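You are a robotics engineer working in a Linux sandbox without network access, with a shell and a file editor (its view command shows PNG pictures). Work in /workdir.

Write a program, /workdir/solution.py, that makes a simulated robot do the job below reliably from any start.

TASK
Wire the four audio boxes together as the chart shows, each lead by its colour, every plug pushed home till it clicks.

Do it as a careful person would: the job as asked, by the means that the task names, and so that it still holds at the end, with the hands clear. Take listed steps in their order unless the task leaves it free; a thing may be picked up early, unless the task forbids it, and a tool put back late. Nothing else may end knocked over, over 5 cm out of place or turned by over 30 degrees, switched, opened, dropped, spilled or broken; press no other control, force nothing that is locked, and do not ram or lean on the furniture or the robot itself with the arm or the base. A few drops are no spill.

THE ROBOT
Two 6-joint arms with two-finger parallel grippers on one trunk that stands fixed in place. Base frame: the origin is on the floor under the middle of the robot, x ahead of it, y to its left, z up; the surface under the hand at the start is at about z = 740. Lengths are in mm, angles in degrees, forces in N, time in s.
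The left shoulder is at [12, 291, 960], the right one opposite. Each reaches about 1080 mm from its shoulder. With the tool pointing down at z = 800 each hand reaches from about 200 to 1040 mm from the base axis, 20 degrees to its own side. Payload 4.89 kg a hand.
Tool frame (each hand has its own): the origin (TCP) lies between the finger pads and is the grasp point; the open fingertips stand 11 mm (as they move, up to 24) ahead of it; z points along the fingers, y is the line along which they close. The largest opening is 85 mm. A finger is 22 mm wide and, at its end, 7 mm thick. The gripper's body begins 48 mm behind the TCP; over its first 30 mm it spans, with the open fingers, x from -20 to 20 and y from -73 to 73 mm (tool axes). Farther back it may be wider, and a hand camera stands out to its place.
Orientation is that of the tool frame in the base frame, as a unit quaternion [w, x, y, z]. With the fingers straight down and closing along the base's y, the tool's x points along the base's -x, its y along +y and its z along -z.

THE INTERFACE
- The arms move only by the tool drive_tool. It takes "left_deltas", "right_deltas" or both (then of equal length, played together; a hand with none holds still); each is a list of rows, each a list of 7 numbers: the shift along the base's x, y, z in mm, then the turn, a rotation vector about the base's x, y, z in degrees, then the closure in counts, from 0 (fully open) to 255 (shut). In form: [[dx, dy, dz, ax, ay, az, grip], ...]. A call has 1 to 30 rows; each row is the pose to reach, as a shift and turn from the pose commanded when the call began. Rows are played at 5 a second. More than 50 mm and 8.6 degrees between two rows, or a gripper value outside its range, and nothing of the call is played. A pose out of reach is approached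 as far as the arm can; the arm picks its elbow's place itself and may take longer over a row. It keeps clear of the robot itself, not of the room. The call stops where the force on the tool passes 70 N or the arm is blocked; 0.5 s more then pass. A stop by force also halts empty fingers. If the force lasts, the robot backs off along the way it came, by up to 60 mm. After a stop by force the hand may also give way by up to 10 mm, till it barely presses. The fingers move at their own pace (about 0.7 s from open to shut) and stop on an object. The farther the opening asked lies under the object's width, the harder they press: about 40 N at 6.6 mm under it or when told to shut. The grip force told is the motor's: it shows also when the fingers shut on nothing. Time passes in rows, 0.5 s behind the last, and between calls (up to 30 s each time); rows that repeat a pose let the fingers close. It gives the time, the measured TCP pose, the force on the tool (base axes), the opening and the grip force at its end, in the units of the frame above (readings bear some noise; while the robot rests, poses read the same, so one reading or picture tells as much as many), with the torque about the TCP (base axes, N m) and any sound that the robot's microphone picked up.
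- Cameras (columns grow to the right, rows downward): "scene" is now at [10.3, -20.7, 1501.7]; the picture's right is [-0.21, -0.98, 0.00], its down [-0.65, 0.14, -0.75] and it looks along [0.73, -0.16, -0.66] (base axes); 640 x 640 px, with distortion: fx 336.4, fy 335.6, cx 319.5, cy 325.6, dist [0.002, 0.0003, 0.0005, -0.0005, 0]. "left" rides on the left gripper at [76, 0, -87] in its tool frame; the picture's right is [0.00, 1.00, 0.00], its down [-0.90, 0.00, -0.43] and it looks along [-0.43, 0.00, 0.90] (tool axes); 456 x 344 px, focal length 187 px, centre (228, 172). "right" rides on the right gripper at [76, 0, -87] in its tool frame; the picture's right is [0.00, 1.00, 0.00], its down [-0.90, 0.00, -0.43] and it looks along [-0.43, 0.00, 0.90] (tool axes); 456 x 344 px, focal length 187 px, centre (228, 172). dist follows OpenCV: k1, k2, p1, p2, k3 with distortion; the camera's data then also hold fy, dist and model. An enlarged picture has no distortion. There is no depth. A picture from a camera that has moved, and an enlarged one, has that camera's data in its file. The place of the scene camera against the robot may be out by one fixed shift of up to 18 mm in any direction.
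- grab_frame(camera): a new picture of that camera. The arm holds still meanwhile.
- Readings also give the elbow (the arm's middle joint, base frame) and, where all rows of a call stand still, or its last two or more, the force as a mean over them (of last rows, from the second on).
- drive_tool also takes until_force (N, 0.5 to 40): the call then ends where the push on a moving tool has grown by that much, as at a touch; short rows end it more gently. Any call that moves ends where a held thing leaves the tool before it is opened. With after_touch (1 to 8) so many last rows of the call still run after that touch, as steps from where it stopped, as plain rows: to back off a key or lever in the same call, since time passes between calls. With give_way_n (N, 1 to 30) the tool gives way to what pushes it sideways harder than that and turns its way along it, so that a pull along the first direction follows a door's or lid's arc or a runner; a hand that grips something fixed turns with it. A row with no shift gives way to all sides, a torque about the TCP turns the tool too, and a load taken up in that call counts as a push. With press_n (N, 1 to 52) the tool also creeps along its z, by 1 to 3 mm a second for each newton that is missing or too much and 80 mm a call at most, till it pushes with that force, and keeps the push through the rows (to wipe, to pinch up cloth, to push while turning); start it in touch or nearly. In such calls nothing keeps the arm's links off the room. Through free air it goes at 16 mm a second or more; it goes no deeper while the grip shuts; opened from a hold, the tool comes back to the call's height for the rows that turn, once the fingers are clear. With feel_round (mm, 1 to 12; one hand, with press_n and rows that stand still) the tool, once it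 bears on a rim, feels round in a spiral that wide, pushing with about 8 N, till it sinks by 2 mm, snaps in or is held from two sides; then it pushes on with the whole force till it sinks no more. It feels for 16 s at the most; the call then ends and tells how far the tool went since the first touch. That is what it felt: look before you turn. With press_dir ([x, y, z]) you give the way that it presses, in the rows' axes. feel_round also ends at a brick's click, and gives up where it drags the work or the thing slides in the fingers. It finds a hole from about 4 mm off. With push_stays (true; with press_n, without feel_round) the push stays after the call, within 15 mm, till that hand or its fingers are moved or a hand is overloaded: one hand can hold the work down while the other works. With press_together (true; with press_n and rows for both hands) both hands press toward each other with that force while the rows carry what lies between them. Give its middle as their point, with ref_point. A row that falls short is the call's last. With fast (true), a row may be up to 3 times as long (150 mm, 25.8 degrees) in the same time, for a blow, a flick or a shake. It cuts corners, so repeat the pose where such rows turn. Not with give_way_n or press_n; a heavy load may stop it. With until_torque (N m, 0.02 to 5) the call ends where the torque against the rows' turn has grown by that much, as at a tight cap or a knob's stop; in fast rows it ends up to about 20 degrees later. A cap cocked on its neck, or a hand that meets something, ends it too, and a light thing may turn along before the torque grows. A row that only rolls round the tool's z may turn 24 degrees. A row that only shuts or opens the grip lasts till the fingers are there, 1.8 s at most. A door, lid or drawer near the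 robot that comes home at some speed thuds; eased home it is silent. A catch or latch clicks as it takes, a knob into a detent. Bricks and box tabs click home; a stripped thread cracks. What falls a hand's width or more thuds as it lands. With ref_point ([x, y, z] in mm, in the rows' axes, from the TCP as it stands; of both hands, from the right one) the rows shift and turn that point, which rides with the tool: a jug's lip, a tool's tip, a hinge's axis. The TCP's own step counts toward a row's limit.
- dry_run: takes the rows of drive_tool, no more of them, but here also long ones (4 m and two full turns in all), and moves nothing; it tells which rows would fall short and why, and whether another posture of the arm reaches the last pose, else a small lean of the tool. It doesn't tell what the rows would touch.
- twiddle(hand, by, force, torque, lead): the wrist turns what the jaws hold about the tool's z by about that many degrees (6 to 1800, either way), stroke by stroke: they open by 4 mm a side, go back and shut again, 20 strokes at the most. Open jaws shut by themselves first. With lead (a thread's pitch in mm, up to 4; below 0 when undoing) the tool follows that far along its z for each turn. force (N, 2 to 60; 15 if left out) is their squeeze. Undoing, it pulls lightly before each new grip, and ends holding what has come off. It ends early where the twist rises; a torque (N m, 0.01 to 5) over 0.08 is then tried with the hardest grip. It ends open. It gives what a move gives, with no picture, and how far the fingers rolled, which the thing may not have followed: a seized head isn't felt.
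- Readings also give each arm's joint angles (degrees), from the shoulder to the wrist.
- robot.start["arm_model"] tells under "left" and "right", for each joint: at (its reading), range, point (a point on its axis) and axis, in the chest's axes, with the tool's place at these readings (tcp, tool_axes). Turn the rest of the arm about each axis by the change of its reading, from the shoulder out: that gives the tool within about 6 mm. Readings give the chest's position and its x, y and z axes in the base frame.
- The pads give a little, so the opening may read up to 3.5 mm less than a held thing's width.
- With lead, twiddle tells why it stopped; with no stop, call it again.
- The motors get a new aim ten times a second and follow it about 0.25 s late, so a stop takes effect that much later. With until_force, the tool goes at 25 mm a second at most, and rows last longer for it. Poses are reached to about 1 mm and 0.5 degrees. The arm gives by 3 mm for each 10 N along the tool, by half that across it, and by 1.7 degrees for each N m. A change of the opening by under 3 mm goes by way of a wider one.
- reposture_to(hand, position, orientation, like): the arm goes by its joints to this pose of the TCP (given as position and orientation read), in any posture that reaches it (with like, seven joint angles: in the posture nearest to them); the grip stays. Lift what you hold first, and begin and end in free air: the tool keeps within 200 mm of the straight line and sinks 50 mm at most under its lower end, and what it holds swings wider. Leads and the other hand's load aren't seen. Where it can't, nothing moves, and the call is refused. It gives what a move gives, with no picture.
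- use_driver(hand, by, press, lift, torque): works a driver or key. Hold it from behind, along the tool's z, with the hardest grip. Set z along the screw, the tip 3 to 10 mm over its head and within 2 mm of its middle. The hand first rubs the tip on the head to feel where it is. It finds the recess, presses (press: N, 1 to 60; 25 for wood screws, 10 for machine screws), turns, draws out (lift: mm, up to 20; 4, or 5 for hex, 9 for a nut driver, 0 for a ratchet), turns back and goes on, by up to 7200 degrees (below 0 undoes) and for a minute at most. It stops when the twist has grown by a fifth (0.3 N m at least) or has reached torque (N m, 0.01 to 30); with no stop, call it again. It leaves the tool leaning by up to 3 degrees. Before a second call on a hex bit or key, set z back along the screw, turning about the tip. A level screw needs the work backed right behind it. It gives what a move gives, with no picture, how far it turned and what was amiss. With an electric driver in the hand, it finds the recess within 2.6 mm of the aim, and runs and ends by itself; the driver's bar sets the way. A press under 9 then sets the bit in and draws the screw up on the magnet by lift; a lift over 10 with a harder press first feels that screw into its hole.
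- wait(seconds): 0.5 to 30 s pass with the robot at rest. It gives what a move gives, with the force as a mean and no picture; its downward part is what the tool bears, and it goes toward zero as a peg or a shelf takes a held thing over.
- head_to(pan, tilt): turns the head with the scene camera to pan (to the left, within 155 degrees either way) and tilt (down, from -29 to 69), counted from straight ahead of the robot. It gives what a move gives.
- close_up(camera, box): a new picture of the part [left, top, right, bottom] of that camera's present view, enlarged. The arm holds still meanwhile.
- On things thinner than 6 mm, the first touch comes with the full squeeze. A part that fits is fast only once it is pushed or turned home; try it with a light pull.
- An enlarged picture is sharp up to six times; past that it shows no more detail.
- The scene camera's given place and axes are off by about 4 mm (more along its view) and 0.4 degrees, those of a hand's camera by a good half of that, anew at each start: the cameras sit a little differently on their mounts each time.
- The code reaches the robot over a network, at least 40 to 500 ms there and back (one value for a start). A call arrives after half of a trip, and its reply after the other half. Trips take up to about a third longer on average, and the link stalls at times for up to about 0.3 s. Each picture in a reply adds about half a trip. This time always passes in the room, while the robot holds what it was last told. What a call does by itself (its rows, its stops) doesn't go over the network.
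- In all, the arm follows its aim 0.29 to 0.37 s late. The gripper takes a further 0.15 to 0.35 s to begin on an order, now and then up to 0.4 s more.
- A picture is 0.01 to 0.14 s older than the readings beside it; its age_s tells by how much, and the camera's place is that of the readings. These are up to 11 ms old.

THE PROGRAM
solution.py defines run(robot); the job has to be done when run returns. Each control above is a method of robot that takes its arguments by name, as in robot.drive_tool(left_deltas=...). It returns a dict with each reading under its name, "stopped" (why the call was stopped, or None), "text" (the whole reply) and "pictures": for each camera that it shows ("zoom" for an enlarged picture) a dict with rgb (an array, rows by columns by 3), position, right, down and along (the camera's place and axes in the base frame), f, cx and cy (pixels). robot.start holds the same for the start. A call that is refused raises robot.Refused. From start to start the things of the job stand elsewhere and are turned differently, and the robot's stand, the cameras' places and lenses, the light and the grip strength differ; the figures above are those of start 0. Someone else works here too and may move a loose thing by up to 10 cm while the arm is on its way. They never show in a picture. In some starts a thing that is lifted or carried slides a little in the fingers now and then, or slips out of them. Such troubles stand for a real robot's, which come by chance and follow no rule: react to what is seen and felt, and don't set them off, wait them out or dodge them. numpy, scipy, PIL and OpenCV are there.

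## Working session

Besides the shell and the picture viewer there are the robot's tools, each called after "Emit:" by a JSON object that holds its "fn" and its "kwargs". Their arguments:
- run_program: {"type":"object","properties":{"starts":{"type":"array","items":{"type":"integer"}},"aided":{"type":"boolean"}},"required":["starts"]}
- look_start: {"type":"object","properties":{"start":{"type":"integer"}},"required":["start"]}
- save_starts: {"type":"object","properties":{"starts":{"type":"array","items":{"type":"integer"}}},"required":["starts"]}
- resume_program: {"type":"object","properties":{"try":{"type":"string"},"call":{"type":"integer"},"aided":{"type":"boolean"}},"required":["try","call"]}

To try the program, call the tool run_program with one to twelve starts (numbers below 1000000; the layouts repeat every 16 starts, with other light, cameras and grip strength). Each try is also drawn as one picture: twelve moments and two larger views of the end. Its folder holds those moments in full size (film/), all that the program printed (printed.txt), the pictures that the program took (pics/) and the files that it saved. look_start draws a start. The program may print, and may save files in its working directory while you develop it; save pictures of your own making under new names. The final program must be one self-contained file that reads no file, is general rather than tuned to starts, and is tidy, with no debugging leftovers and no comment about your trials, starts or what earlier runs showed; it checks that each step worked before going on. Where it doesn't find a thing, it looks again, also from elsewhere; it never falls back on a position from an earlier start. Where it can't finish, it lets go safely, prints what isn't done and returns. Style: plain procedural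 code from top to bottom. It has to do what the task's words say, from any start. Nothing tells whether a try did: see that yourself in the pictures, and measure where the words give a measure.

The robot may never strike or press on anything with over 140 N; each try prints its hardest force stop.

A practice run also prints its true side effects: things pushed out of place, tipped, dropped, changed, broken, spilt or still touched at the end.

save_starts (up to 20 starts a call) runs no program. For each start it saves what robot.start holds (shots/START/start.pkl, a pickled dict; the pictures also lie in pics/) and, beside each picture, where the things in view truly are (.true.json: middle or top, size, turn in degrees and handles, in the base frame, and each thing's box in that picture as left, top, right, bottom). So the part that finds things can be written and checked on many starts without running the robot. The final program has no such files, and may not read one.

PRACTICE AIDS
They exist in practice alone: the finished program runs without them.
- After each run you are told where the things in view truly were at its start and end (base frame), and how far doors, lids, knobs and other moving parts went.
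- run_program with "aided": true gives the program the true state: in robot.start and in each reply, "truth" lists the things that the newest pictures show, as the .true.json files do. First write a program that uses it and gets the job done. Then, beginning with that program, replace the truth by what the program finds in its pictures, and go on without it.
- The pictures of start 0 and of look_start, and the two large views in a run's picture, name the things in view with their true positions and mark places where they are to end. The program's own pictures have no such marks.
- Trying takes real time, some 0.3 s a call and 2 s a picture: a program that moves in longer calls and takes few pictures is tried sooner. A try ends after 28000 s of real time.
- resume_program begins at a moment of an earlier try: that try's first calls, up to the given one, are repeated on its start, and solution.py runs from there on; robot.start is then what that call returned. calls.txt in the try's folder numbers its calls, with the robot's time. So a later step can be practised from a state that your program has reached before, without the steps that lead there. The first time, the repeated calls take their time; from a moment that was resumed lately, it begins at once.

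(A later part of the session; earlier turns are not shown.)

```bash
cd /workdir && ls && wc -l p_*.py && cat p_act.py
```

```text
base0.py
build.sh
dev.py
e1.py
e2.py
e3.py
ed.py
lg.sh
mkres.py
mont.py
p_act.py
p_arm.py
p_box.py
p_dbg.py
p_exp.py
p_geo.py
p_head.py
p_plan.py
p_plug.py
p_see.py
ph.py
pics
pics.py
rings16.pkl
rp.py
runs
shots
solution.py
st.py
start0
sz
t1.py
t10.py
t11.py
t12.py
t13.py
t14.py
t2.py
t3.py
t4.py
t5.py
t6.py
t7.py
t8.py
t9.py
th.py
v
v3_debug.py
x.txt
y.txt
zz.py
  374 p_act.py
  184 p_arm.py
  151 p_box.py
   34 p_dbg.py
   31 p_exp.py
   65 p_geo.py
   40 p_head.py
  212 p_plan.py
  234 p_plug.py
  233 p_see.py
 1558 total
# ---------------------------------------------------------------- gripping and plugging in

def grip_pose(job, plug, pitch, along=0.0, raised=0.0):
    """The tool's pose for gripping a lying plug with the fingertips' middle so far along its axis."""
    axes = tool_axes(yaw_of(plug["axis"]), pitch)
    tip = plug["at"] + along * plug["axis"]
    tip[2] = max(tip[2] - 5.5, job["table"] + 1.4) + raised + FINGER_HALF * np.sin(np.radians(abs(pitch)))
    return tip - FINGERTIP * axes[:, 2], axes


def hover_pose(plug, pitch, distance=165):
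    """The tool's pose for looking at a lying plug along the fingers."""
    axes = tool_axes(yaw_of(plug["axis"]), pitch)
    return plug["at"] - axes @ (HAND_CAMERA + [0, 0, distance]), axes


def held_as(plug, place, axes):
    """A plug in the axes of the tool that holds it."""
    return dict(plug, at=(plug["at"] - place) @ axes, axis=plug["axis"] @ axes)


def pose_holding(held, middle, way, roll):
    """The tool's pose that brings a held plug's middle to a place, pointing along a level way."""
    axes = tool_axes(yaw_of(way), 25)
    axes = Rotation.align_vectors([way], [axes @ held["axis"]])[0].as_matrix() @ axes
    axes = turn(way, roll) @ axes
    return middle - axes @ held["at"], axes


def carry_plans(job, plug, socket):
    """Hands, pitches and rolls that may take a lying plug to a socket, the easiest first."""
    home, plans = seated_plug(job, socket), []
    for pitch, roll in itertools.product((22, 15, 29, 35), (0, 10, 20, 30, -10, -20, -30)):
        grip = grip_pose(job, plug, pitch)
        place, axes = pose_holding(held_as(plug, *grip), home["at"], home["axis"], roll)
        poses = [hover_pose(plug, max(pitch, 22)), (grip[0] - 85 * grip[1][:, 2], grip[1]), grip,
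                 (place + 30 * UP - 50 * home["axis"], axes), (place + 12 * home["axis"], axes)]
        room = min(room_for_hand(job, *grip, 24), room_for_hand(job, place, axes, 24, socket) + 2)
        for hand in usable_hands(job):
            longest = max(stretch(job, hand, *pose) for pose in poses)
            cost = max(longest - 750, 0) / 12 + abs(pitch - 22) / 10 + abs(roll) / 14 + max(4 - room, 0)
            if longest < 812:
                plans.append({"hand": hand, "pitch": pitch, "roll": roll, "poses": poses, "cost": cost})
                plans[-1].update(long=longest, room=room)  # dbg
    return sorted(plans, key=lambda plan: plan["cost"])


def reachable_plan(job, plug, socket):
    """The easiest plan that the arm can follow, or None."""
    refusals = {hand: 0 for hand in PARKED}
    for plan in carry_plans(job, plug, socket):
        hand = plan["hand"]
        if refusals[hand] < 6:
            if in_reach(job, hand, [overhead(job, hand, plug["at"])] + plan["poses"]):
                return plan
            refusals[hand] += 1
    return None


def clutter(job, view, plug, along, across):
    """The area (mm2) that cords or other plugs take, or that is not seen, in a strip on each side of a plug's axis."""
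    ahead, aside = np.meshgrid(np.arange(along[0], along[1], 1.0), np.arange(across[0], across[1], 0.5))
    way = heading(yaw_of(plug["axis"]))
    points = [plug["at"][0], plug["at"][1], job["table"] + 5] + ahead[..., None] * way
    points = points + np.multiply.outer([-1, 1], aside[..., None] * np.cross(UP, way))
    taken = ramp(paints_at(view, points)[..., :4].max(-1), 0.35, 0.75)
    return float(0.5 * np.where(in_view(view, points), taken, 0.15).sum())


def best_grip(job, others, plug, pitch):
    """Where along a plug, how wide and how high to grip it so as to catch nothing else, after the cost of
    that. others is a picture without the plug."""
    radius, grips = PLUGS[plug["colour"]]["radius"], []
    lying_on = clutter(job, others, plug, (-13, 14), (0, radius - 1))
    for along, spare in itertools.product((0, -3, 2, -5), (5, 3.2)):
        caught = clutter(job, others, plug, (along - 14, along + 12), (radius - 1, radius + spare + 1))
        trodden = clutter(job, others, plug, (along - 14, along + 2), (radius + spare + 1, radius + spare + 8))
        room = room_for_hand(job, *grip_pose(job, plug, pitch, along), 2 * (radius + spare))
        cost = 4 * lying_on + caught + 0.25 * trodden + 15 * max(-room, 0) + 0.4 * abs(along) + (5 - spare) * 0.8
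        grips.append((cost, along, 2 * (radius + spare), 1.5 * (trodden > 8)))
    return min(grips)


def inspect_plug(job, hand, plug, pitch):
    """Brings the hand's camera over a plug and measures it. Gives the plug and the picture, or None."""
    waypoints = [overhead(job, hand, plug["at"])]
    for _ in range(3):
        drive(job, hand, waypoints + [hover_pose(plug, max(pitch, 22))], opening=24, rest=2)
        waypoints = []
        view, yaw = look(job, hand, plug["at"], 2.6), yaw_of(plug["axis"])
        near = np.r_[plug["at"][:2], job["table"] + PLUGS[plug["colour"]]["radius"]]
        found = best_plug(view, plug["colour"], near, 8, yaw + np.arange(-30, 31, 7.5))
        if found["score"] < 1.4:
            found = best_plug(view, plug["colour"], near, 24, yaw + np.arange(0, 360, 10))
        found = fit_plug(view, found, np.array([3, 3, 1.5, 8, 4]))
        say(job, "  look", (found["at"] - plug["at"]).round(1), "z", round(found["at"][2] - job["table"], 1), "dyaw", round(wrap(yaw_of(found["axis"]) - yaw)), "tilt", round(57 * found["axis"][2]), "sc", round(found["score"], 2), "fit", round(found["fit"], 2))  # dbg
        if found["score"] < 1.0 or found["fit"] < 0.35:
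            return None
        if found["at"][2] < near[2] + 1.5:
            sight = found["at"] - view["p"]
            found["at"] = view["p"] + sight * (near[2] - view["p"][2]) / sight[2]
            found["axis"] = heading(yaw_of(found["axis"]))
        if np.linalg.norm(found["at"] - plug["at"]) < 12 and abs(wrap(yaw_of(found["axis"]) - yaw)) < 18:
            return found, view
        plug = found
    return None


def lower_hand(job, hand, place, axes, opening):
    """Takes the open fingers down along their own line, the last part slowly. Gives how far short they stay."""
    back = -axes[:, 2]
    drive(job, hand, [(place + 85 * back, axes), (place + 35 * back, axes), (place + 16 * back, axes, 12)],
          opening=opening)
    if not drive(job, hand, [(place + 6 * back, axes), (place, axes, 2.1)], step=4, until_force=5):
        say(job, "   touch", (pose_of(job, hand)[0] - place).round(1))  # dbg
    return (pose_of(job, hand)[0] - place) @ back


def holds_plug(job, hand, colour):
    return -2.6 < job["now"][hand + "_grip_width"] - 2 * PLUGS[colour]["radius"] < 0.4


def measure_held(job, hand, held):
    """Measures how the plug lies in the fingers now. Gives None where it isn't seen there."""
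    place, axes = pose_of(job, hand)
    guess = dict(held, at=place + axes @ held["at"], axis=axes @ held["axis"])
    view, fits = look(job, hand, guess["at"], 4), []
    for ahead, up, tilt in itertools.product((0, -6, 6), (0, -4, 4), (0, -16, 16)):
        other = dict(guess, at=guess["at"] + ahead * guess["axis"] + up * UP,
                     axis=unit(guess["axis"] + np.tan(np.radians(tilt)) * UP))
        plug = fit_plug(view, other, np.array([3, 0.7, 3, 3, 10]), held=True)
        moved = np.linalg.norm(plug["at"] - guess["at"]) + 20 * np.linalg.norm(plug["axis"] - guess["axis"])
        fits.append((plug["fit"] - 0.025 * moved, plug))
        if fits[-1][0] > 0.7:
            break
    best = held_as(max(fits, key=lambda fit: fit[0])[1], place, axes)
    say(job, "  held", (best["at"] - held["at"]).round(1), (57 * (best["axis"] - held["axis"])).round(), round(best["fit"], 2), len(fits))  # dbg
    return best if best["fit"] > 0.45 else None


def pick_up(job, hand, plug, others, pitch, grip):
    """Grips a measured plug, draws its pin out from under any cord and lifts it.
    Gives how it is held, or None with the hand empty."""
    _, along, opening, raised = grip
    radius, pin = PLUGS[plug["colour"]]["radius"], PLUGS[plug["colour"]]["pin"]
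    short = lower_hand(job, hand, *grip_pose(job, plug, pitch, along, raised), opening)
    if short < 2.5:
        set_fingers(job, hand, 2 * radius - 3.2)
        say(job, "  soft", job["now"][hand + "_grip_width"], job["now"][hand + "_finger_force"])  # dbg
        if job["now"][hand + "_grip_width"] < 2 * radius + 1:
            set_fingers(job, hand, 0)
    say(job, "  grip", np.round(grip, 1), "short", round(short, 1), "w", job["now"][hand + "_grip_width"])  # dbg
    if holds_plug(job, hand, plug["colour"]):
        place, axes = pose_of(job, hand)
        held = held_as(plug, place, axes)
        held["at"][1] = 0.0
        covered = clutter(job, others, plug, (BODY_FRONT - 6, BODY_FRONT + pin + 3), (0, 11)) > 12
        nudge(job, hand, 3 * UP, rest=0)
        for back in (pin + 14 if covered else 8, pin + 30):
            if not ease_to(job, hand, place + 3 * UP - back * heading(yaw_of(plug["axis"]))):
                slacken(job, hand, 0.0)
            low = pose_of(job, hand)[0]
            if ease_to(job, hand, low + 45 * UP):
                if holds_plug(job, hand, plug["colour"]):
                    return held
                break
            drive(job, hand, [(low, axes)], step=10)
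    let_go(job, hand, opening)
    return None


def carry(job, hand, place, axes):
    """Carries a plug over the other leads, clear of the boxes, and down to a pose. Tells whether it got there
    without a snag."""
    here, level = pose_of(job, hand)
    waypoints = [(place, axes)]
    if np.linalg.norm((place - here)[:2]) > 15:
        top, way = max(place[2], job["table"] + 73), heading(row_yaw(job))
        fronts = [socket_pose(job, socket)[0] for pair in WIRING for socket in pair]
        clear = max(distance_out(job, front) for front in fronts) + 70
        start, end = (np.r_[spot[:2], top] - way * max(clear - distance_out(job, spot), 0) for spot in (here, place))
        waypoints = [(start, level), (end, axes), (np.r_[place[:2], top], axes)] + waypoints
    return drive(job, hand, waypoints, step=20, rest=2, until_force=SNAG)


def lay_down(job, hand, held, spot):
    """Lays the held plug on the table, at a spot if it gets there, and lets go."""
    place, axes = pose_holding(held, spot["at"] + UP, heading(yaw_of(spot["axis"])), 0)
    carry(job, hand, place + 12 * UP, axes)
    drive(job, hand, [(np.r_[pose_of(job, hand)[0][:2], place[2]], axes)], step=2.5, until_force=4)
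    let_go(job, hand)


def follow_cord(job, view, plug, length):
    """Points of a plug's own cord, 4 mm apart, from its tail on."""
    own = COLOURS.index(plug["colour"])
    points = [np.r_[(plug["at"] + PLUG_TAIL * plug["axis"])[:2], job["table"] + 5]]
    yaw, bends = yaw_of(-plug["axis"]), np.arange(-14, 14.1, 3.5)
    while 4 * len(points) < length:
        ways = np.array([heading(yaw + bend) for bend in bends])
        paint = paints_at(view, points[-1] + ways[:, None] * np.array([4, 7, 10, 13])[:, None])[..., own].mean(1)
        yaw += bends[np.argmax(paint - np.abs(bends) / 200)]
        points.append(points[-1] + 4 * heading(yaw))
    return np.array(points)


def pinches_for(job, hand, view, plug, cord):
    """Spots at which a plug's pin, strain relief or cord can be pinched, the clearest first."""
    ahead = max(BODY_FRONT + PLUGS[plug["colour"]]["pin"] - 12, 29)
    pieces = [(part, cost, dict(plug, at=plug["at"] + along * plug["axis"]))
              for part, cost, along in (("pin", 15, ahead), ("relief", 0, PLUG_TAIL - 3.5))]
    pieces += [("cord", k, dict(plug, at=cord[k], axis=unit(cord[k - 2] - cord[k + 2]))) for k in range(4, 29, 3)]
    pinches = []
    for part, cost, piece in pieces:
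        poses = []
        for way, pitch in itertools.product((piece["axis"], -piece["axis"]), (10, 28)):
            place, axes = grip_pose(job, {"at": np.r_[piece["at"][:2], job["table"]], "axis": way}, pitch)
            longest = max(stretch(job, hand, place - back * axes[:, 2], axes) for back in (0, 85))
            poses.append((abs(wrap(yaw_of(way) - row_yaw(job))) / 30 + (pitch - 10) / 3 + 5 * max(longest - 790, 0)
                          + 30 * max(3 - room_for_hand(job, place, axes, 15), 0), place, axes))
        awkward, place, axes = min(poses, key=lambda pose: pose[0])
        cost += awkward + sum(clutter(job, view, piece, (-14, 13), (0, width)) for width in (8, 15))
        pinches.append({"part": part, "cost": cost, "piece": piece, "place": place, "axes": axes})
    return sorted(pinches, key=lambda pinch: pinch["cost"])


def pulls_for(job, view, plug, pinch):
    """Shifts of a pinched plug, along the table or in a hop, each with the cost of what it meets."""
    covered = clutter(job, view, plug, (PLUG_TAIL, BODY_FRONT + PLUGS[plug["colour"]]["pin"]), (0, 9))
    pulls = []
    for length, aside in itertools.product((38, 56, 78, 105), range(-150, 151, 30)):
        way = heading(yaw_of(-plug["axis"]) + aside)
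        moved, sprung = (dict(plug, at=plug["at"] + share * length * way) for share in (1.0, 0.7))
        out, right = distance_out(job, moved["at"]), distance_right(job, moved["at"])
        cost = pinch["cost"] + 0.2 * length + abs(aside) / 8 + 2 * max(out - 200, 70 - out, -250 - right, right - 400, 0)
        cost += 30 * max(3 - min(room_for_hand(job, pinch["place"] + share * length * way, pinch["axes"], 15)
                                 for share in (0.5, 1.0)), 0)
        for lying, weight in ((moved, 1.0), (sprung, 0.4)):
            cost += weight * (clutter(job, view, lying, (-18, 30), (0, 11)) + clutter(job, view, lying, (-18, 18), (0, 20)) / 2)
        swept = 1.2 * clutter(job, view, dict(pinch["piece"], axis=way), (8, length + 12), (0, 11))
        swept += 0.6 * clutter(job, view, dict(plug, axis=way), (8, length), (0, 7 + 14 * abs(np.sin(np.radians(aside)))))
        pulls.append(dict(pinch, cost=cost + swept, shift=length * way, hop=0, moved=moved))
        if pinch["part"] != "cord":
            pulls.append(dict(pulls[-1], cost=cost + 30 + 1.5 * covered, hop=24))
    return pulls


def choose_pull(job, hand, view, plug, socket):
    """The pinch and pull that best leave a plug clear of other things and within reach for its socket."""
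    cord = follow_cord(job, view, plug, 130)
    view = without(view, plug, cord)
    pulls = [pull for pinch in pinches_for(job, hand, view, plug, cord)[:5] for pull in pulls_for(job, view, plug, pinch)]
    for pull in pulls:
        pull["cost"] += 25 * job["pinched"].count((socket, pull["part"], pull["hop"]))
    middle, way = socket_pose(job, socket)
    best = {"cost": np.inf}
    for pull in sorted(pulls, key=lambda pull: pull["cost"])[:60]:
        if pull["cost"] < best["cost"]:
            plans = carry_plans(job, pull["moved"], socket)
            astray = np.linalg.norm(pull["moved"]["at"] - middle + 120 * way)
            pull["cost"] += 8 * plans[0]["cost"] if plans else 100 + astray
            best = min(best, pull, key=lambda pull: pull["cost"])
    return best


def draw_out(job, hand, plug, socket):
    """Frees a plug that can't be gripped where it lies: pinches its cord or pin and draws it to a better place."""
    behind = {"at": plug["at"] - 25 * plug["axis"], "axis": heading(row_yaw(job))}
    poses = [hover_pose(behind, pitch, 200) for pitch in (22, 35)]
    place, axes = poses[stretch(job, hand, *poses[0]) > 780]
    parked = np.linalg.norm(pose_of(job, hand)[0] - PARKED[hand]) < 30
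    drive(job, hand, parked * [overhead(job, hand, place)] + [within_reach(job, hand, place, axes)], opening=24, rest=2)
    pull = choose_pull(job, hand, look(job, hand, behind["at"], 1.3), plug, socket)
    job["pinched"].append((socket, pull["part"], pull["hop"]))
    short = lower_hand(job, hand, pull["place"] - 1.2 * UP, pull["axes"], 13 if pull["part"] == "cord" else 15)
    if short < 5:
        set_fingers(job, hand, 0)
        nudge(job, hand, 3 * UP, rest=0)
        low, hop = pose_of(job, hand)[0], pull["hop"] * UP
        ease_to(job, hand, low + hop, low + hop + pull["shift"])
        if pull["hop"]:
            ease_to(job, hand, np.r_[pose_of(job, hand)[0][:2], low[2]])
    say(job, "  draw", pull["part"], pull["hop"], round(pull["cost"]), round(np.linalg.norm(pull["piece"]["at"] - plug["at"])), "to", round(distance_right(job, pull["moved"]["at"])), round(distance_out(job, pull["moved"]["at"])), "short", round(short, 1), "w", job["now"][hand + "_grip_width"])  # dbg
    let_go(job, hand, np.clip(job["now"][hand + "_grip_width"] + 8, 14, 24))


def push_home(job, hand, way, limit):
    """Pushes on in short steps, giving way to side forces, till the plug clicks or the force passes a limit."""
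    start = pose_of(job, hand)[0]
    for _ in range(25):
        force = np.array(job["now"][hand + "_force"])
        say(job, "   push", round((pose_of(job, hand)[0] - start) @ way, 1), force.round(), round(-force @ way))  # dbg
        if job["clicked"] or -force @ way > limit or (pose_of(job, hand)[0] - start) @ way > 45:
            break
        aside = force - (force @ way) * way
        give = np.clip(aside / 8, -1, 1) * (np.linalg.norm(aside) > 3)
        if not nudge(job, hand, (3.5 if -force @ way < 12 else 2.0) * way + give, step=1.8, rest=0):
            break
    return job["clicked"]


def aim_at(job, hand, held, socket, roll):
    """Brings the held plug's tip close before a socket and measures the box and the plug anew.
    Gives how the plug is held, or None where it snags, or where it or the box isn't seen."""
    name, tip = socket[0], BODY_FRONT + PLUGS[held["colour"]]["pin"]

    def bring(offset):
        middle, way = socket_pose(job, socket)
        place = middle - tip * way + turn(UP, yaw_of(way)) @ offset
        return carry(job, hand, *pose_holding(held, place, way, roll)) and holds_plug(job, hand, held["colour"])

    def measure_box(zoom, searches, needed=None):
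        view = look(job, hand, socket_pose(job, socket)[0], zoom)
        found = locate_box(job, view, name, job["boxes"][name], searches, needed)
        say(job, "  box", found and ((found[0] - job["boxes"][name]).round(1), found[1].round(1)))  # dbg
        if found:
            job["boxes"][name] = found[0]
        return bool(found)

    if not bring([-14, 0, 3]):
        return None
    if not measure_box(2, ((0, 0), (5, 1)), 0.3):
        inward = -1 if socket == wiring_of(socket)[0] else 1
        if not (bring([-40, 55 * inward, 35]) and measure_box(1.3, ((8, 3), (30, 12))) and bring([-14, 0, 3])):
            return None
    return measure_held(job, hand, held)


def insert(job, hand, mouth, axes, way, pin):
    """Pushes the held plug in from the pose at which its tip meets the socket, feeling round for the hole
    where it is stopped. Tells whether it clicked."""
    drive(job, hand, [(mouth - 7 * way, axes)], step=5)
    job["clicked"] = False
    if drive(job, hand, [(mouth - 3 * way, axes), (mouth + 3 * way, axes, 1.6)], step=2.2, until_force=8) and pin > 15:
        nudge(job, hand, (pin - 12) * way, step=2.5, until_force=11)
    say(job, "  in", round((pose_of(job, hand)[0] - mouth) @ way, 1), job["now"][hand + "_force"])  # dbg
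    if not push_home(job, hand, way, 17):
        nudge(job, hand, np.array(job["now"][hand + "_force"]) / 5, rest=0)
        nudge(job, hand, np.zeros(3), press_n=15, feel_round=5, press_dir=way.tolist())
        say(job, "  felt", ((pose_of(job, hand)[0] - mouth) @ turn(UP, yaw_of(way))).round(1), job["clicked"], job["now"]["text"][:400])  # dbg
        push_home(job, hand, way, 25)
    return job["clicked"]


def plug_in(job, hand, gripped, socket, roll):
    """Puts the held plug into a socket till it clicks. Tells whether the plug was left in the socket."""
    pin = PLUGS[gripped["colour"]]["pin"]
    for _ in range(3):
        held = aim_at(job, hand, gripped, socket, roll)
        if held is None:
            return False
        middle, way = socket_pose(job, socket)
        mouth, axes = pose_holding(held, middle - (BODY_FRONT + pin) * way, way, roll)
        if not 4 < np.degrees(np.arcsin(axes[:, 2] @ way)) < 45:
            return False
        insert(job, hand, mouth, axes, way, pin)
        for regrip in (True, True, False):
            force = np.array(job["now"][hand + "_force"])
            say(job, "  home", job["clicked"], ((pose_of(job, hand)[0] - mouth) @ turn(UP, yaw_of(way)) - [pin, 0, 0]).round(1), round(-force @ way))  # dbg
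            nudge(job, hand, force / 7, rest=0)
            if job["clicked"]:
                job["seated"].add(socket)
            elif nudge(job, hand, -(pin + 12) * way, step=2.5, until_force=4):
                break
            if job["clicked"] or not regrip:
                let_go(job, hand)
                return True
            set_fingers(job, hand, 21)
            nudge(job, hand, -3 * way)
            set_fingers(job, hand, 0)
            push_home(job, hand, way, 25)
    return False
```

```bash
cd /workdir && cat p_head.py p_plan.py p_arm.py
```

```text
"""Wires the converter, tone control, headphone amp and battery together, one plug at a time.

The head camera finds the boxes and the loose plugs. A hand camera measures each plug before it is
gripped and again in the fingers, and the plug is pushed into its socket until it is heard to click.
Lengths are in mm, angles in degrees, forces in N.
"""
import itertools

import cv2
import numpy as np
from scipy import ndimage
from scipy.optimize import least_squares
from scipy.spatial.transform import Rotation

# The boxes with their sockets' colours from left to right, and the pairs of sockets that the chart joins.
BOXES = {"converter": ("white", "red"), "tone control": ("white", "red", "white", "red", "yellow"),
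         "headphone amp": ("white", "red", "yellow"), "battery": ("yellow", "yellow")}
WIRING = [(("converter", 0), ("tone control", 0)), (("converter", 1), ("tone control", 1)),
          (("tone control", 2), ("headphone amp", 0)), (("tone control", 3), ("headphone amp", 1)),
          (("tone control", 4), ("battery", 0)), (("headphone amp", 2), ("battery", 1))]
SOCKET_STEP, SOCKET_HEIGHT, RING_RADIUS = 36.0, 26.0, 9.25
BOX_HEIGHT, BOX_DEPTH, BOX_MARGIN = 53.0, 100.0, 34.0

# A plug's measures; places along its axis count from the middle of its body.
PLUGS = {"white": {"radius": 7.0, "pin": 30.0, "cord": 295.0},
         "red": {"radius": 7.0, "pin": 30.0, "cord": 295.0},
         "yellow": {"radius": 6.0, "pin": 9.5, "cord": 360.0}}
COLOURS = list(PLUGS)
BODY_FRONT, BODY_RIM, PLUG_TAIL = 15.0, -12.5, -23.0
RELIEF = (-14.5, 3.9, -23.0, 2.7)

# The robot.
UP = np.array([0.0, 0.0, 1.0])
TABLE_HEIGHT = 740.0
PARKED = {"right": np.array([430.0, -620.0, 1100.0]), "left": np.array([480.0, 380.0, 1100.0])}
FINGERTIP, FINGER_HALF = 24.4, 11.0
HAND_CAMERA = np.array([76.0, 0.0, -87.0])
SNAG = 3.5


# ---------------------------------------------------------------- the order of the work

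def wiring_of(socket):
    return next(pair for pair in WIRING if socket in pair)


def pair_cost(job, view, one, others):
    """For each of the other plugs, how unlikely it is to be on the same lead as this one."""
    costs = np.minimum(cord_costs(view, one, others, job["table"]), 25)
    return costs + [min(abs(np.linalg.norm(one["at"] - other["at"]) - 44) / 8, 4)
                    + min(4 * np.linalg.norm(one["axis"] - other["axis"]), 2) for other in others]


def leads_among(job, view, plugs):
    """Sorts loose plugs of one colour into leads, from left to right, each with its left plug first."""
    if len(plugs) < 3:
        leads = [plugs] if plugs else []
    else:
        costs = np.array([pair_cost(job, view, plug, plugs) for plug in plugs])
        order = min(itertools.permutations(range(len(plugs))),
                    key=lambda o: sum(costs[a, b] + costs[b, a] for a, b in zip(o[::2], o[1::2])))
        leads = [[plugs[k] for k in order[first:first + 2]] for first in (0, 2)]
    leads = [sorted(lead, key=lambda plug: distance_right(job, plug["at"])) for lead in leads]
    return sorted(leads, key=lambda lead: np.mean([distance_right(job, plug["at"]) for plug in lead]))


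def other_end(job, view, plugs, socket):
    """The loose plug at the other end of the lead that is plugged into this socket, or None."""
    colour = colour_of(socket)
    plugs = [plug for plug in plugs if plug["colour"] == colour]
    if sum(colour_of(other) == colour for other in job["seated"]) == 3 or not plugs:
        return plugs[0] if plugs else None
    costs = np.minimum(cord_costs(view, seated_plug(job, socket), plugs, job["table"]), 30)
    traced = costs.copy()
    for k, plug in enumerate(plugs):
        rest = plugs[:k] + plugs[k + 1:]
        if len(rest) == 2:
            costs[k] += pair_cost(job, view, rest[0], rest[1:])[0]
        stayed = [np.linalg.norm(plug["at"] - other["at"]) for other in job["bystanders"]]
        costs[k] += 12 * ramp(min(stayed, default=99), 25, 4)
    say(job, "  ends", traced.round(), costs.round())  # dbg
    best = int(costs.argmin())
    return plugs[best] if len(plugs) == 3 or traced[best] < 14 and costs[best] < 18 else None


def loop_of(job, pair):
    """Points along the loop that a lead makes between two sockets."""
    first, last = (seated_plug(job, socket) for socket in pair)
    ends = [plug["at"] + PLUG_TAIL * plug["axis"] for plug in (first, last)]
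    t = np.linspace(0, 1, 50)[:, None]
    for bulge in range(40, 260, 8):
        loop = ((1 - t) ** 3 * ends[0] + 3 * t * (1 - t) ** 2 * (ends[0] - bulge * first["axis"])
                + 3 * t ** 2 * (1 - t) * (ends[1] - bulge * last["axis"]) + t ** 3 * ends[1])
        if np.linalg.norm(np.diff(loop, axis=0), axis=1).sum() > PLUGS[first["colour"]]["cord"]:
            break
    return loop


def first_end(job, view, pair, lead, filled):
    """Which of a lead's sockets to begin with (0 or 1), and the cost of that. The other plug comes to lie
    beside the first, and should not do so under a seated one."""
    costs = []
    for end, (name, number) in enumerate(pair):
        plug = lead[-end]
        if "crowded" not in plug:
            plug["crowded"] = min(clutter(job, view, plug, (-14, 12), (9.5, 18)) / 40, 2.0)
        costs.append(3.0 * ((name, number + 1 - 2 * end) in filled) + plug["crowded"] + job["troubles"][pair[end]])
    return int(np.argmin(costs)), min(costs)


def next_step(job, view, plugs):
    """The plug and socket to do next, or None where no fitting plug is seen. A begun lead is finished first;
    else the lead is taken whose loop will cover the fewest other plugs."""
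    for pair in WIRING:
        for end in (0, 1):
            if pair[end] in job["seated"] and pair[1 - end] not in job["seated"]:
                plug = other_end(job, view, plugs, pair[end])
                return plug and (plug, pair[1 - end])
    leads = {}
    for colour in COLOURS:
        pairs = [pair for pair in WIRING if colour_of(pair[0]) == colour and pair[0] not in job["seated"]]
        found = leads_among(job, view, [plug for plug in plugs if plug["colour"] == colour])
        if len(found) == 1:
            pairs.sort(key=lambda pair: np.linalg.norm(loop_of(job, pair).mean(0) - found[0][0]["at"]))
        leads.update(zip(pairs, found))
    if not leads:
        return None
    loops = {pair: loop_of(job, pair) for pair in leads}
    covers = {(one, other): sum(np.exp(-(np.linalg.norm((loops[one] - plug["at"])[:, :2], axis=1).min() / 22) ** 2)
                                for plug in leads[other]) for one in leads for other in leads}

    def order_cost(order):
        cost, filled = 0.0, set(job["seated"])
        for k, pair in enumerate(order):
            cost += first_end(job, view, pair, leads[pair], filled)[1] * (1.0 if k else 1.6)
            cost += sum(covers[pair, later] for later in order[k + 1:])
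            filled |= set(pair)
        return cost + 2.0 * (len(leads[order[0]]) < 2)

    order = min(itertools.permutations(leads), key=order_cost)
    say(job, "order", [WIRING.index(p) for p in order], round(order_cost(order), 1), quiet=True)  # dbg
    pair = order[0]
    end = first_end(job, view, pair, leads[pair], job["seated"])[0]
    job["bystanders"] = [plug for other in leads if other != pair for plug in leads[other]
                         if plug["colour"] == colour_of(pair[0])]
    return leads[pair][-end], pair[end]


def look_from_hand(job):
    """Looks the table over with the hands' cameras, for plugs that the head camera misses."""
    views = []
    for right in (-170, -40, 90, 220, 350):
        spot = {"at": row_point(job, right, 70), "axis": heading(row_yaw(job))}
        hand = nearest_hand(job, spot["at"])
        park(job)
        drive(job, hand, [overhead(job, hand, spot["at"]), within_reach(job, hand, *hover_pose(spot, 22, 235))], rest=2)
        views.append(look(job, hand, spot["at"], 1.6))
    return likeliest(job, [plug for view in views for plug in loose_plugs(job, view)])


def work_on(job, plug, socket):
    """One go at a plug: plugs it in, or first draws it clear of other things or within reach."""
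    plan = reachable_plan(job, plug, socket)
    say(job, plug["colour"], "s,d,yaw", round(distance_right(job, plug["at"])), round(distance_out(job, plug["at"])), round(wrap(yaw_of(plug["axis"]) - row_yaw(job))), "->", socket, plan and [plan[k] if k == "hand" else round(plan[k]) for k in ("hand", "pitch", "roll", "long", "room")])  # dbg
    troubles = job["troubles"][socket]
    seen = plan and inspect_plug(job, plan["hand"], plug, plan["pitch"])
    if not seen:
        if not plan or troubles % 3 == 2:
            park(job)
            draw_out(job, nearest_hand(job, plug["at"]), plug, socket)
        return
    hand, pitch = plan["hand"], plan["pitch"]
    plug, close = seen
    others = without(close, plug, follow_cord(job, close, plug, 30))
    grip = best_grip(job, others, plug, pitch)
    if job["fumbled"] or grip[0] > min(18 + 9 * troubles, 60):
        say(job, "  blocked", job["fumbled"], np.round(grip, 1), round(room_for_hand(job, *grip_pose(job, plug, pitch, grip[1]), grip[2]), 1))  # dbg
        job["fumbled"] = False
        draw_out(job, hand, plug, socket)
        return
    held = pick_up(job, hand, plug, others, pitch, grip)
    if not held or not plug_in(job, hand, held, socket, plan["roll"]):
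        job["fumbled"] = grip[0] > 8 or troubles > 0
        if held and holds_plug(job, hand, plug["colour"]):
            lay_down(job, hand, held, plug)
        elif held:
            let_go(job, hand)


def wire_boxes(job):
    """Does the job as far as it can, and gives the reason where it has to stop early."""
    park(job)
    if not find_boxes(job):
        return "the row of boxes was not found"
    for hand in 2 * list(PARKED):
        if hand not in job["mounts"] or "scene" not in job["mounts"]:
            measured = calibrate_hand(job, hand)
            park(job)
            if measured and "scene" not in job["mounts"]:
                calibrate_head(job, measured)
    if "scene" not in job["mounts"]:
        return "the cameras could not be lined up on the sockets"
    blind = 0
    for _ in range(60):
        view, plugs = survey(job)
        if len(job["seated"]) == 2 * len(WIRING):
            return None
        say(job, "survey", len(job["seated"]), [(p["colour"][0], round(p["score"], 1)) for p in plugs], quiet=len(plugs) + len(job["seated"]) == 12)  # dbg
        step = next_step(job, view, plugs)
        if step is None:
            plugs = look_from_hand(job)
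            park(job)
            step = next_step(job, view, plugs)
        if step is None:
            blind += 1
            if blind == 3:
                return "a plug was not found"
            continue
        work_on(job, *step)
        job["troubles"][step[1]] += step[1] not in job["seated"]
        if job["caught"]:
            return "a hand is caught in a lead"
        if job["troubles"][step[1]] > 13:
            return "a plug could not be put in"
    return "too many goes failed"


def socket_names(sockets):
    return ", ".join(f"{name} socket {number + 1}" for name, number in sorted(sockets))


def run(robot):
    if RESUME: return resumed(robot)  # dbg
    job = {"robot": robot, "now": robot.start, "table": TABLE_HEIGHT, "grip": {hand: 0 for hand in PARKED},
           "lenses": {}, "mounts": {}, "casts": {}, "boxes": {}, "seated": set(), "doubtful": set(),
           "bystanders": [], "pinched": [], "caught": set(),
           "troubles": {socket: 0 for pair in WIRING for socket in pair}, "clicked": False, "fumbled": False}
    for hand in PARKED:
        place, axes = pose_of(job, hand)
        lens = as_view(robot.start["pictures"][hand])
        job["lenses"][hand] = dict(lens, p=(lens["p"] - place) @ axes, R=axes.T @ lens["R"])
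    reason = wire_boxes(job)
    park(job)
    empty = set(job["troubles"]) - job["seated"]
    if empty:
        print(f"Not finished, as {reason}. No plug has clicked home in: {socket_names(empty)}.")
    elif job["doubtful"]:
        print(f"All plugs have clicked, but none is seen home now in: {socket_names(job['doubtful'])}.")
    else:
        print("All twelve plugs have clicked and are seen home.")
    say(job, "troubles", [t for t in job["troubles"].values()])  # dbg
    finish_log()  # dbg
# ---------------------------------------------------------------- arms

def pose_in(reply, hand):
    w, x, y, z = reply[hand + "_orientation"]
    return np.array(reply[hand + "_position"], float), Rotation.from_quat([x, y, z, w]).as_matrix()


def pose_of(job, hand):
    return pose_in(job["now"], hand)


def poses_along(start, waypoints, step):
    """Poses a row apart on straight lines through the waypoints (place, axes and maybe a step of its own)."""
    poses = [start]
    for place, axes, *own_step in waypoints:
        last_place, last_axes = poses[-1]
        swing = Rotation.from_matrix(axes @ last_axes.T).as_rotvec()
        count = int(max(np.linalg.norm(place - last_place) / min(own_step + [step]),
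                        np.degrees(np.linalg.norm(swing)) / 8)) + 1
        for share in np.arange(1, count + 1) / count:
            poses.append((last_place + share * (place - last_place),
                          Rotation.from_rotvec(share * swing).as_matrix() @ last_axes))
    return poses[1:]


def as_rows(start, poses, grip):
    return [(place - start[0]).tolist() + Rotation.from_matrix(axes @ start[1].T).as_rotvec(degrees=True).tolist()
            + [grip] for place, axes in poses]


def drive(job, hand, waypoints, step=48.0, opening=None, rest=1, **options):
    """Moves a hand through the waypoints. Tells whether it went all the way."""
    if opening is not None:
        job["grip"][hand] = round(255 * (1 - opening / 85))
    start = pose_of(job, hand)
    poses = poses_along(start, waypoints, step)
    poses += poses[-1:] * rest
    for first in range(0, len(poses), 30):
        rows = as_rows(start, poses[first:first + 30], job["grip"][hand])
        job["now"] = job["robot"].drive_tool(**{hand + "_deltas": rows}, **options)
        job["clicked"] |= "snap" in job["now"]["text"] or "click" in str(job["now"].get("heard"))
        if job["now"]["stopped"]:
            say(job, "   stop:", job["now"]["stopped"][11:90], options)  # dbg
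            return False
        start = poses[:first + 30][-1]
        if np.linalg.norm(pose_of(job, hand)[0] - start[0]) > 12 and "press_n" not in options: say(job, "   off", (pose_of(job, hand)[0] - start[0]).round(), job["now"]["text"][:300].split("clock")[0])  # dbg
    return True


def nudge(job, hand, shift, **options):
    place, axes = pose_of(job, hand)
    return drive(job, hand, [(place + shift, axes)], **options)


def ease_to(job, hand, *places):
    """Shifts a hand from place to place among the leads. Tells whether it got there without a snag."""
    return drive(job, hand, [(place, pose_of(job, hand)[1]) for place in places], step=8, rest=0, until_force=SNAG)


def set_fingers(job, hand, opening):
    """Opens or shuts the fingers where the hand is, and gives the width that they come to."""
    nudge(job, hand, np.zeros(3), opening=opening, rest=2 if opening else 3)
    return job["now"][hand + "_grip_width"]


def usable_hands(job):
    return [hand for hand in PARKED if hand in job["mounts"]]


def shoulder_of(job, hand):
    return np.add(job["robot"].start["chest position"], job["robot"].start["arm_model"][hand]["point"][0])


def stretch(job, hand, place, axes):
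    """How far the arm's first wrist joint is from its shoulder at this pose; about 815 is a straight arm."""
    side = 1 if hand == "right" else -1
    wrist = place - 242 * axes[:, 2] - shoulder_of(job, hand)
    across = heading(yaw_of(wrist) + 90 - side * np.degrees(np.arcsin(min(134 / np.hypot(*wrist[:2]), 1))))
    return float(np.linalg.norm(wrist - 100 * unit(np.cross(axes[:, 2], across)) - 134 * side * across))


def nearest_hand(job, place):
    return min(usable_hands(job), key=lambda hand: stretch(job, hand, place, tool_axes(row_yaw(job), 22)))


def within_reach(job, hand, place, axes):
    """The pose, drawn toward the hand's shoulder as far as needed to leave the arm a little bent."""
    toward = heading(yaw_of(shoulder_of(job, hand) - place))
    for _ in range(30):
        if stretch(job, hand, place, axes) > 790:
            place = place + 10 * toward
    return place, axes


def overhead(job, hand, place):
    """A pose high over the leads near a place, well clear of the boxes and the chart."""
    place = place - heading(row_yaw(job)) * max(110 - distance_out(job, place), 0)
    return within_reach(job, hand, np.r_[place[:2], job["table"] + 230], tool_axes(row_yaw(job), 20))


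def park(job):
    """Takes the empty hands up and out of the head camera's way."""
    for hand, parked in 3 * list(PARKED.items()):
        place = pose_of(job, hand)[0]
        if np.linalg.norm(place - parked) > 20 and hand not in job["caught"]:
            low = job["boxes"] and place[2] < job["table"] + 180
            drive(job, hand, ([overhead(job, hand, place)] if low else []) + [(parked, tool_axes(0, 0))], rest=0)


def slacken(job, hand, least):
    """Goes a little the way that a cord pulls the hand, where it pulls with more than the least force."""
    job["now"] = job["robot"].wait(seconds=0.5)
    pull = np.multiply(job["now"][hand + "_force"], [1, 1, 0])
    say(job, "   pull", job["now"][hand + "_force"]) if np.linalg.norm(pull) > least else 0  # dbg
    if np.linalg.norm(pull) > least:
        way = unit(pull + 0.5 * heading(row_yaw(job)) * (distance_out(job, pose_of(job, hand)[0]) > 50))
        nudge(job, hand, 14 * way, step=5, rest=0, until_force=6)


def shake_off(job, hand, aside):
    """Backs a hand out of a cord that is wedged in its fingers, opening them wide where there is room."""
    for _ in range(2):
        place, axes = pose_of(job, hand)
        if room_for_hand(job, place, axes, 85) > 0:
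            set_fingers(job, hand, 85)
        ease_to(job, hand, place + 25 * heading(yaw_of(axes[:, 1]) + 90 + aside))


def let_go(job, hand, opening=23):
    """Opens the fingers a little and lifts them out of the leads. A cord that comes up with them is given slack
    or shaken off; a hand that stays caught is left where it is."""
    set_fingers(job, hand, opening)
    slacken(job, hand, 2.0)
    low, axes = pose_of(job, hand)
    waypoints = [(low - 15 * axes[:, 2], axes)]
    for aside in (None, 0, None, 70, None, -70, None, 180, None, 0, None):
        place = waypoints[0][0] if waypoints else pose_of(job, hand)[0]
        waypoints.append(within_reach(job, hand, np.r_[place[:2], job["table"] + 200], axes))
        if drive(job, hand, waypoints, step=10, rest=2, until_force=2.5) \
                and np.linalg.norm(job["now"][hand + "_force"]) < 4:
            return
        job["robot"].close_up(camera=hand, box=[57, 86, 399, 344])  # dbg
        waypoints = []
        if aside is None:
            slacken(job, hand, 0.0)
        nudge(job, hand, -UP * np.clip(pose_of(job, hand)[0][2] - low[2] - 5, 0, 15), step=8)
        if aside is not None:
            shake_off(job, hand, aside)
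    job["caught"].add(hand)


def in_reach(job, hand, poses):
    rows = as_rows(pose_of(job, hand), poses, job["grip"][hand])
    try:
        text = job["robot"].dry_run(**{hand + "_deltas": rows})["text"]
        "fall short" in text and say(job, "   refused", text[:170])  # dbg
        return "fall short" not in text
    except job["robot"].Refused:
        return False


def room_for_hand(job, place, axes, opening, own=None):
    """The least distance from the gripper and its camera to the boxes and to the seated plugs with their tails."""
    half = opening / 2
    profile = np.array([[-69, 20, 65], [-48, 20, half + 42], [-27, 16, half + 31], [-15, 16, half + 24],
                        [-6, 13, half + 19], [4, 11, half + 14], [12, 11, half + 7.5], [FINGERTIP, 11, half + 7.5]])
    points = [[a * x, b * y, z] for z, x, y in profile for a in (-1, 1) for b in (-1, 0, 1)]
    points += [HAND_CAMERA + [x, y, 12] for x in (-20, 20) for y in (-22, 22)]
    points = place + np.array(points) @ axes.T
    room = 99.0
    for name, pose in job["boxes"].items():
        local = (points - [pose[0], pose[1], job["table"]]) @ turn(UP, pose[2]) - [BOX_DEPTH / 2, 0, 0]
        size = [BOX_DEPTH / 2, (len(BOXES[name]) - 1) * SOCKET_STEP / 2 + BOX_MARGIN, BOX_HEIGHT]
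        room = min(room, (np.abs(local) - size).max(1).min())
    out = np.arange(0, 56, 3.0)
    for socket in job["seated"] - {own}:
        middle, way = socket_pose(job, socket)
        x, y, z = ((middle - np.outer(out, way) - place) @ axes).T
        gaps = np.max([np.abs(x) - np.interp(z, profile[:, 0], profile[:, 1]), z - FINGERTIP,
                       np.abs(y) - np.interp(z, profile[:, 0], profile[:, 2])], axis=0)
        room = min(room, (gaps - np.interp(out, (28, 32, 38), (7, 4, 2.5))).min())
    return float(room)
```

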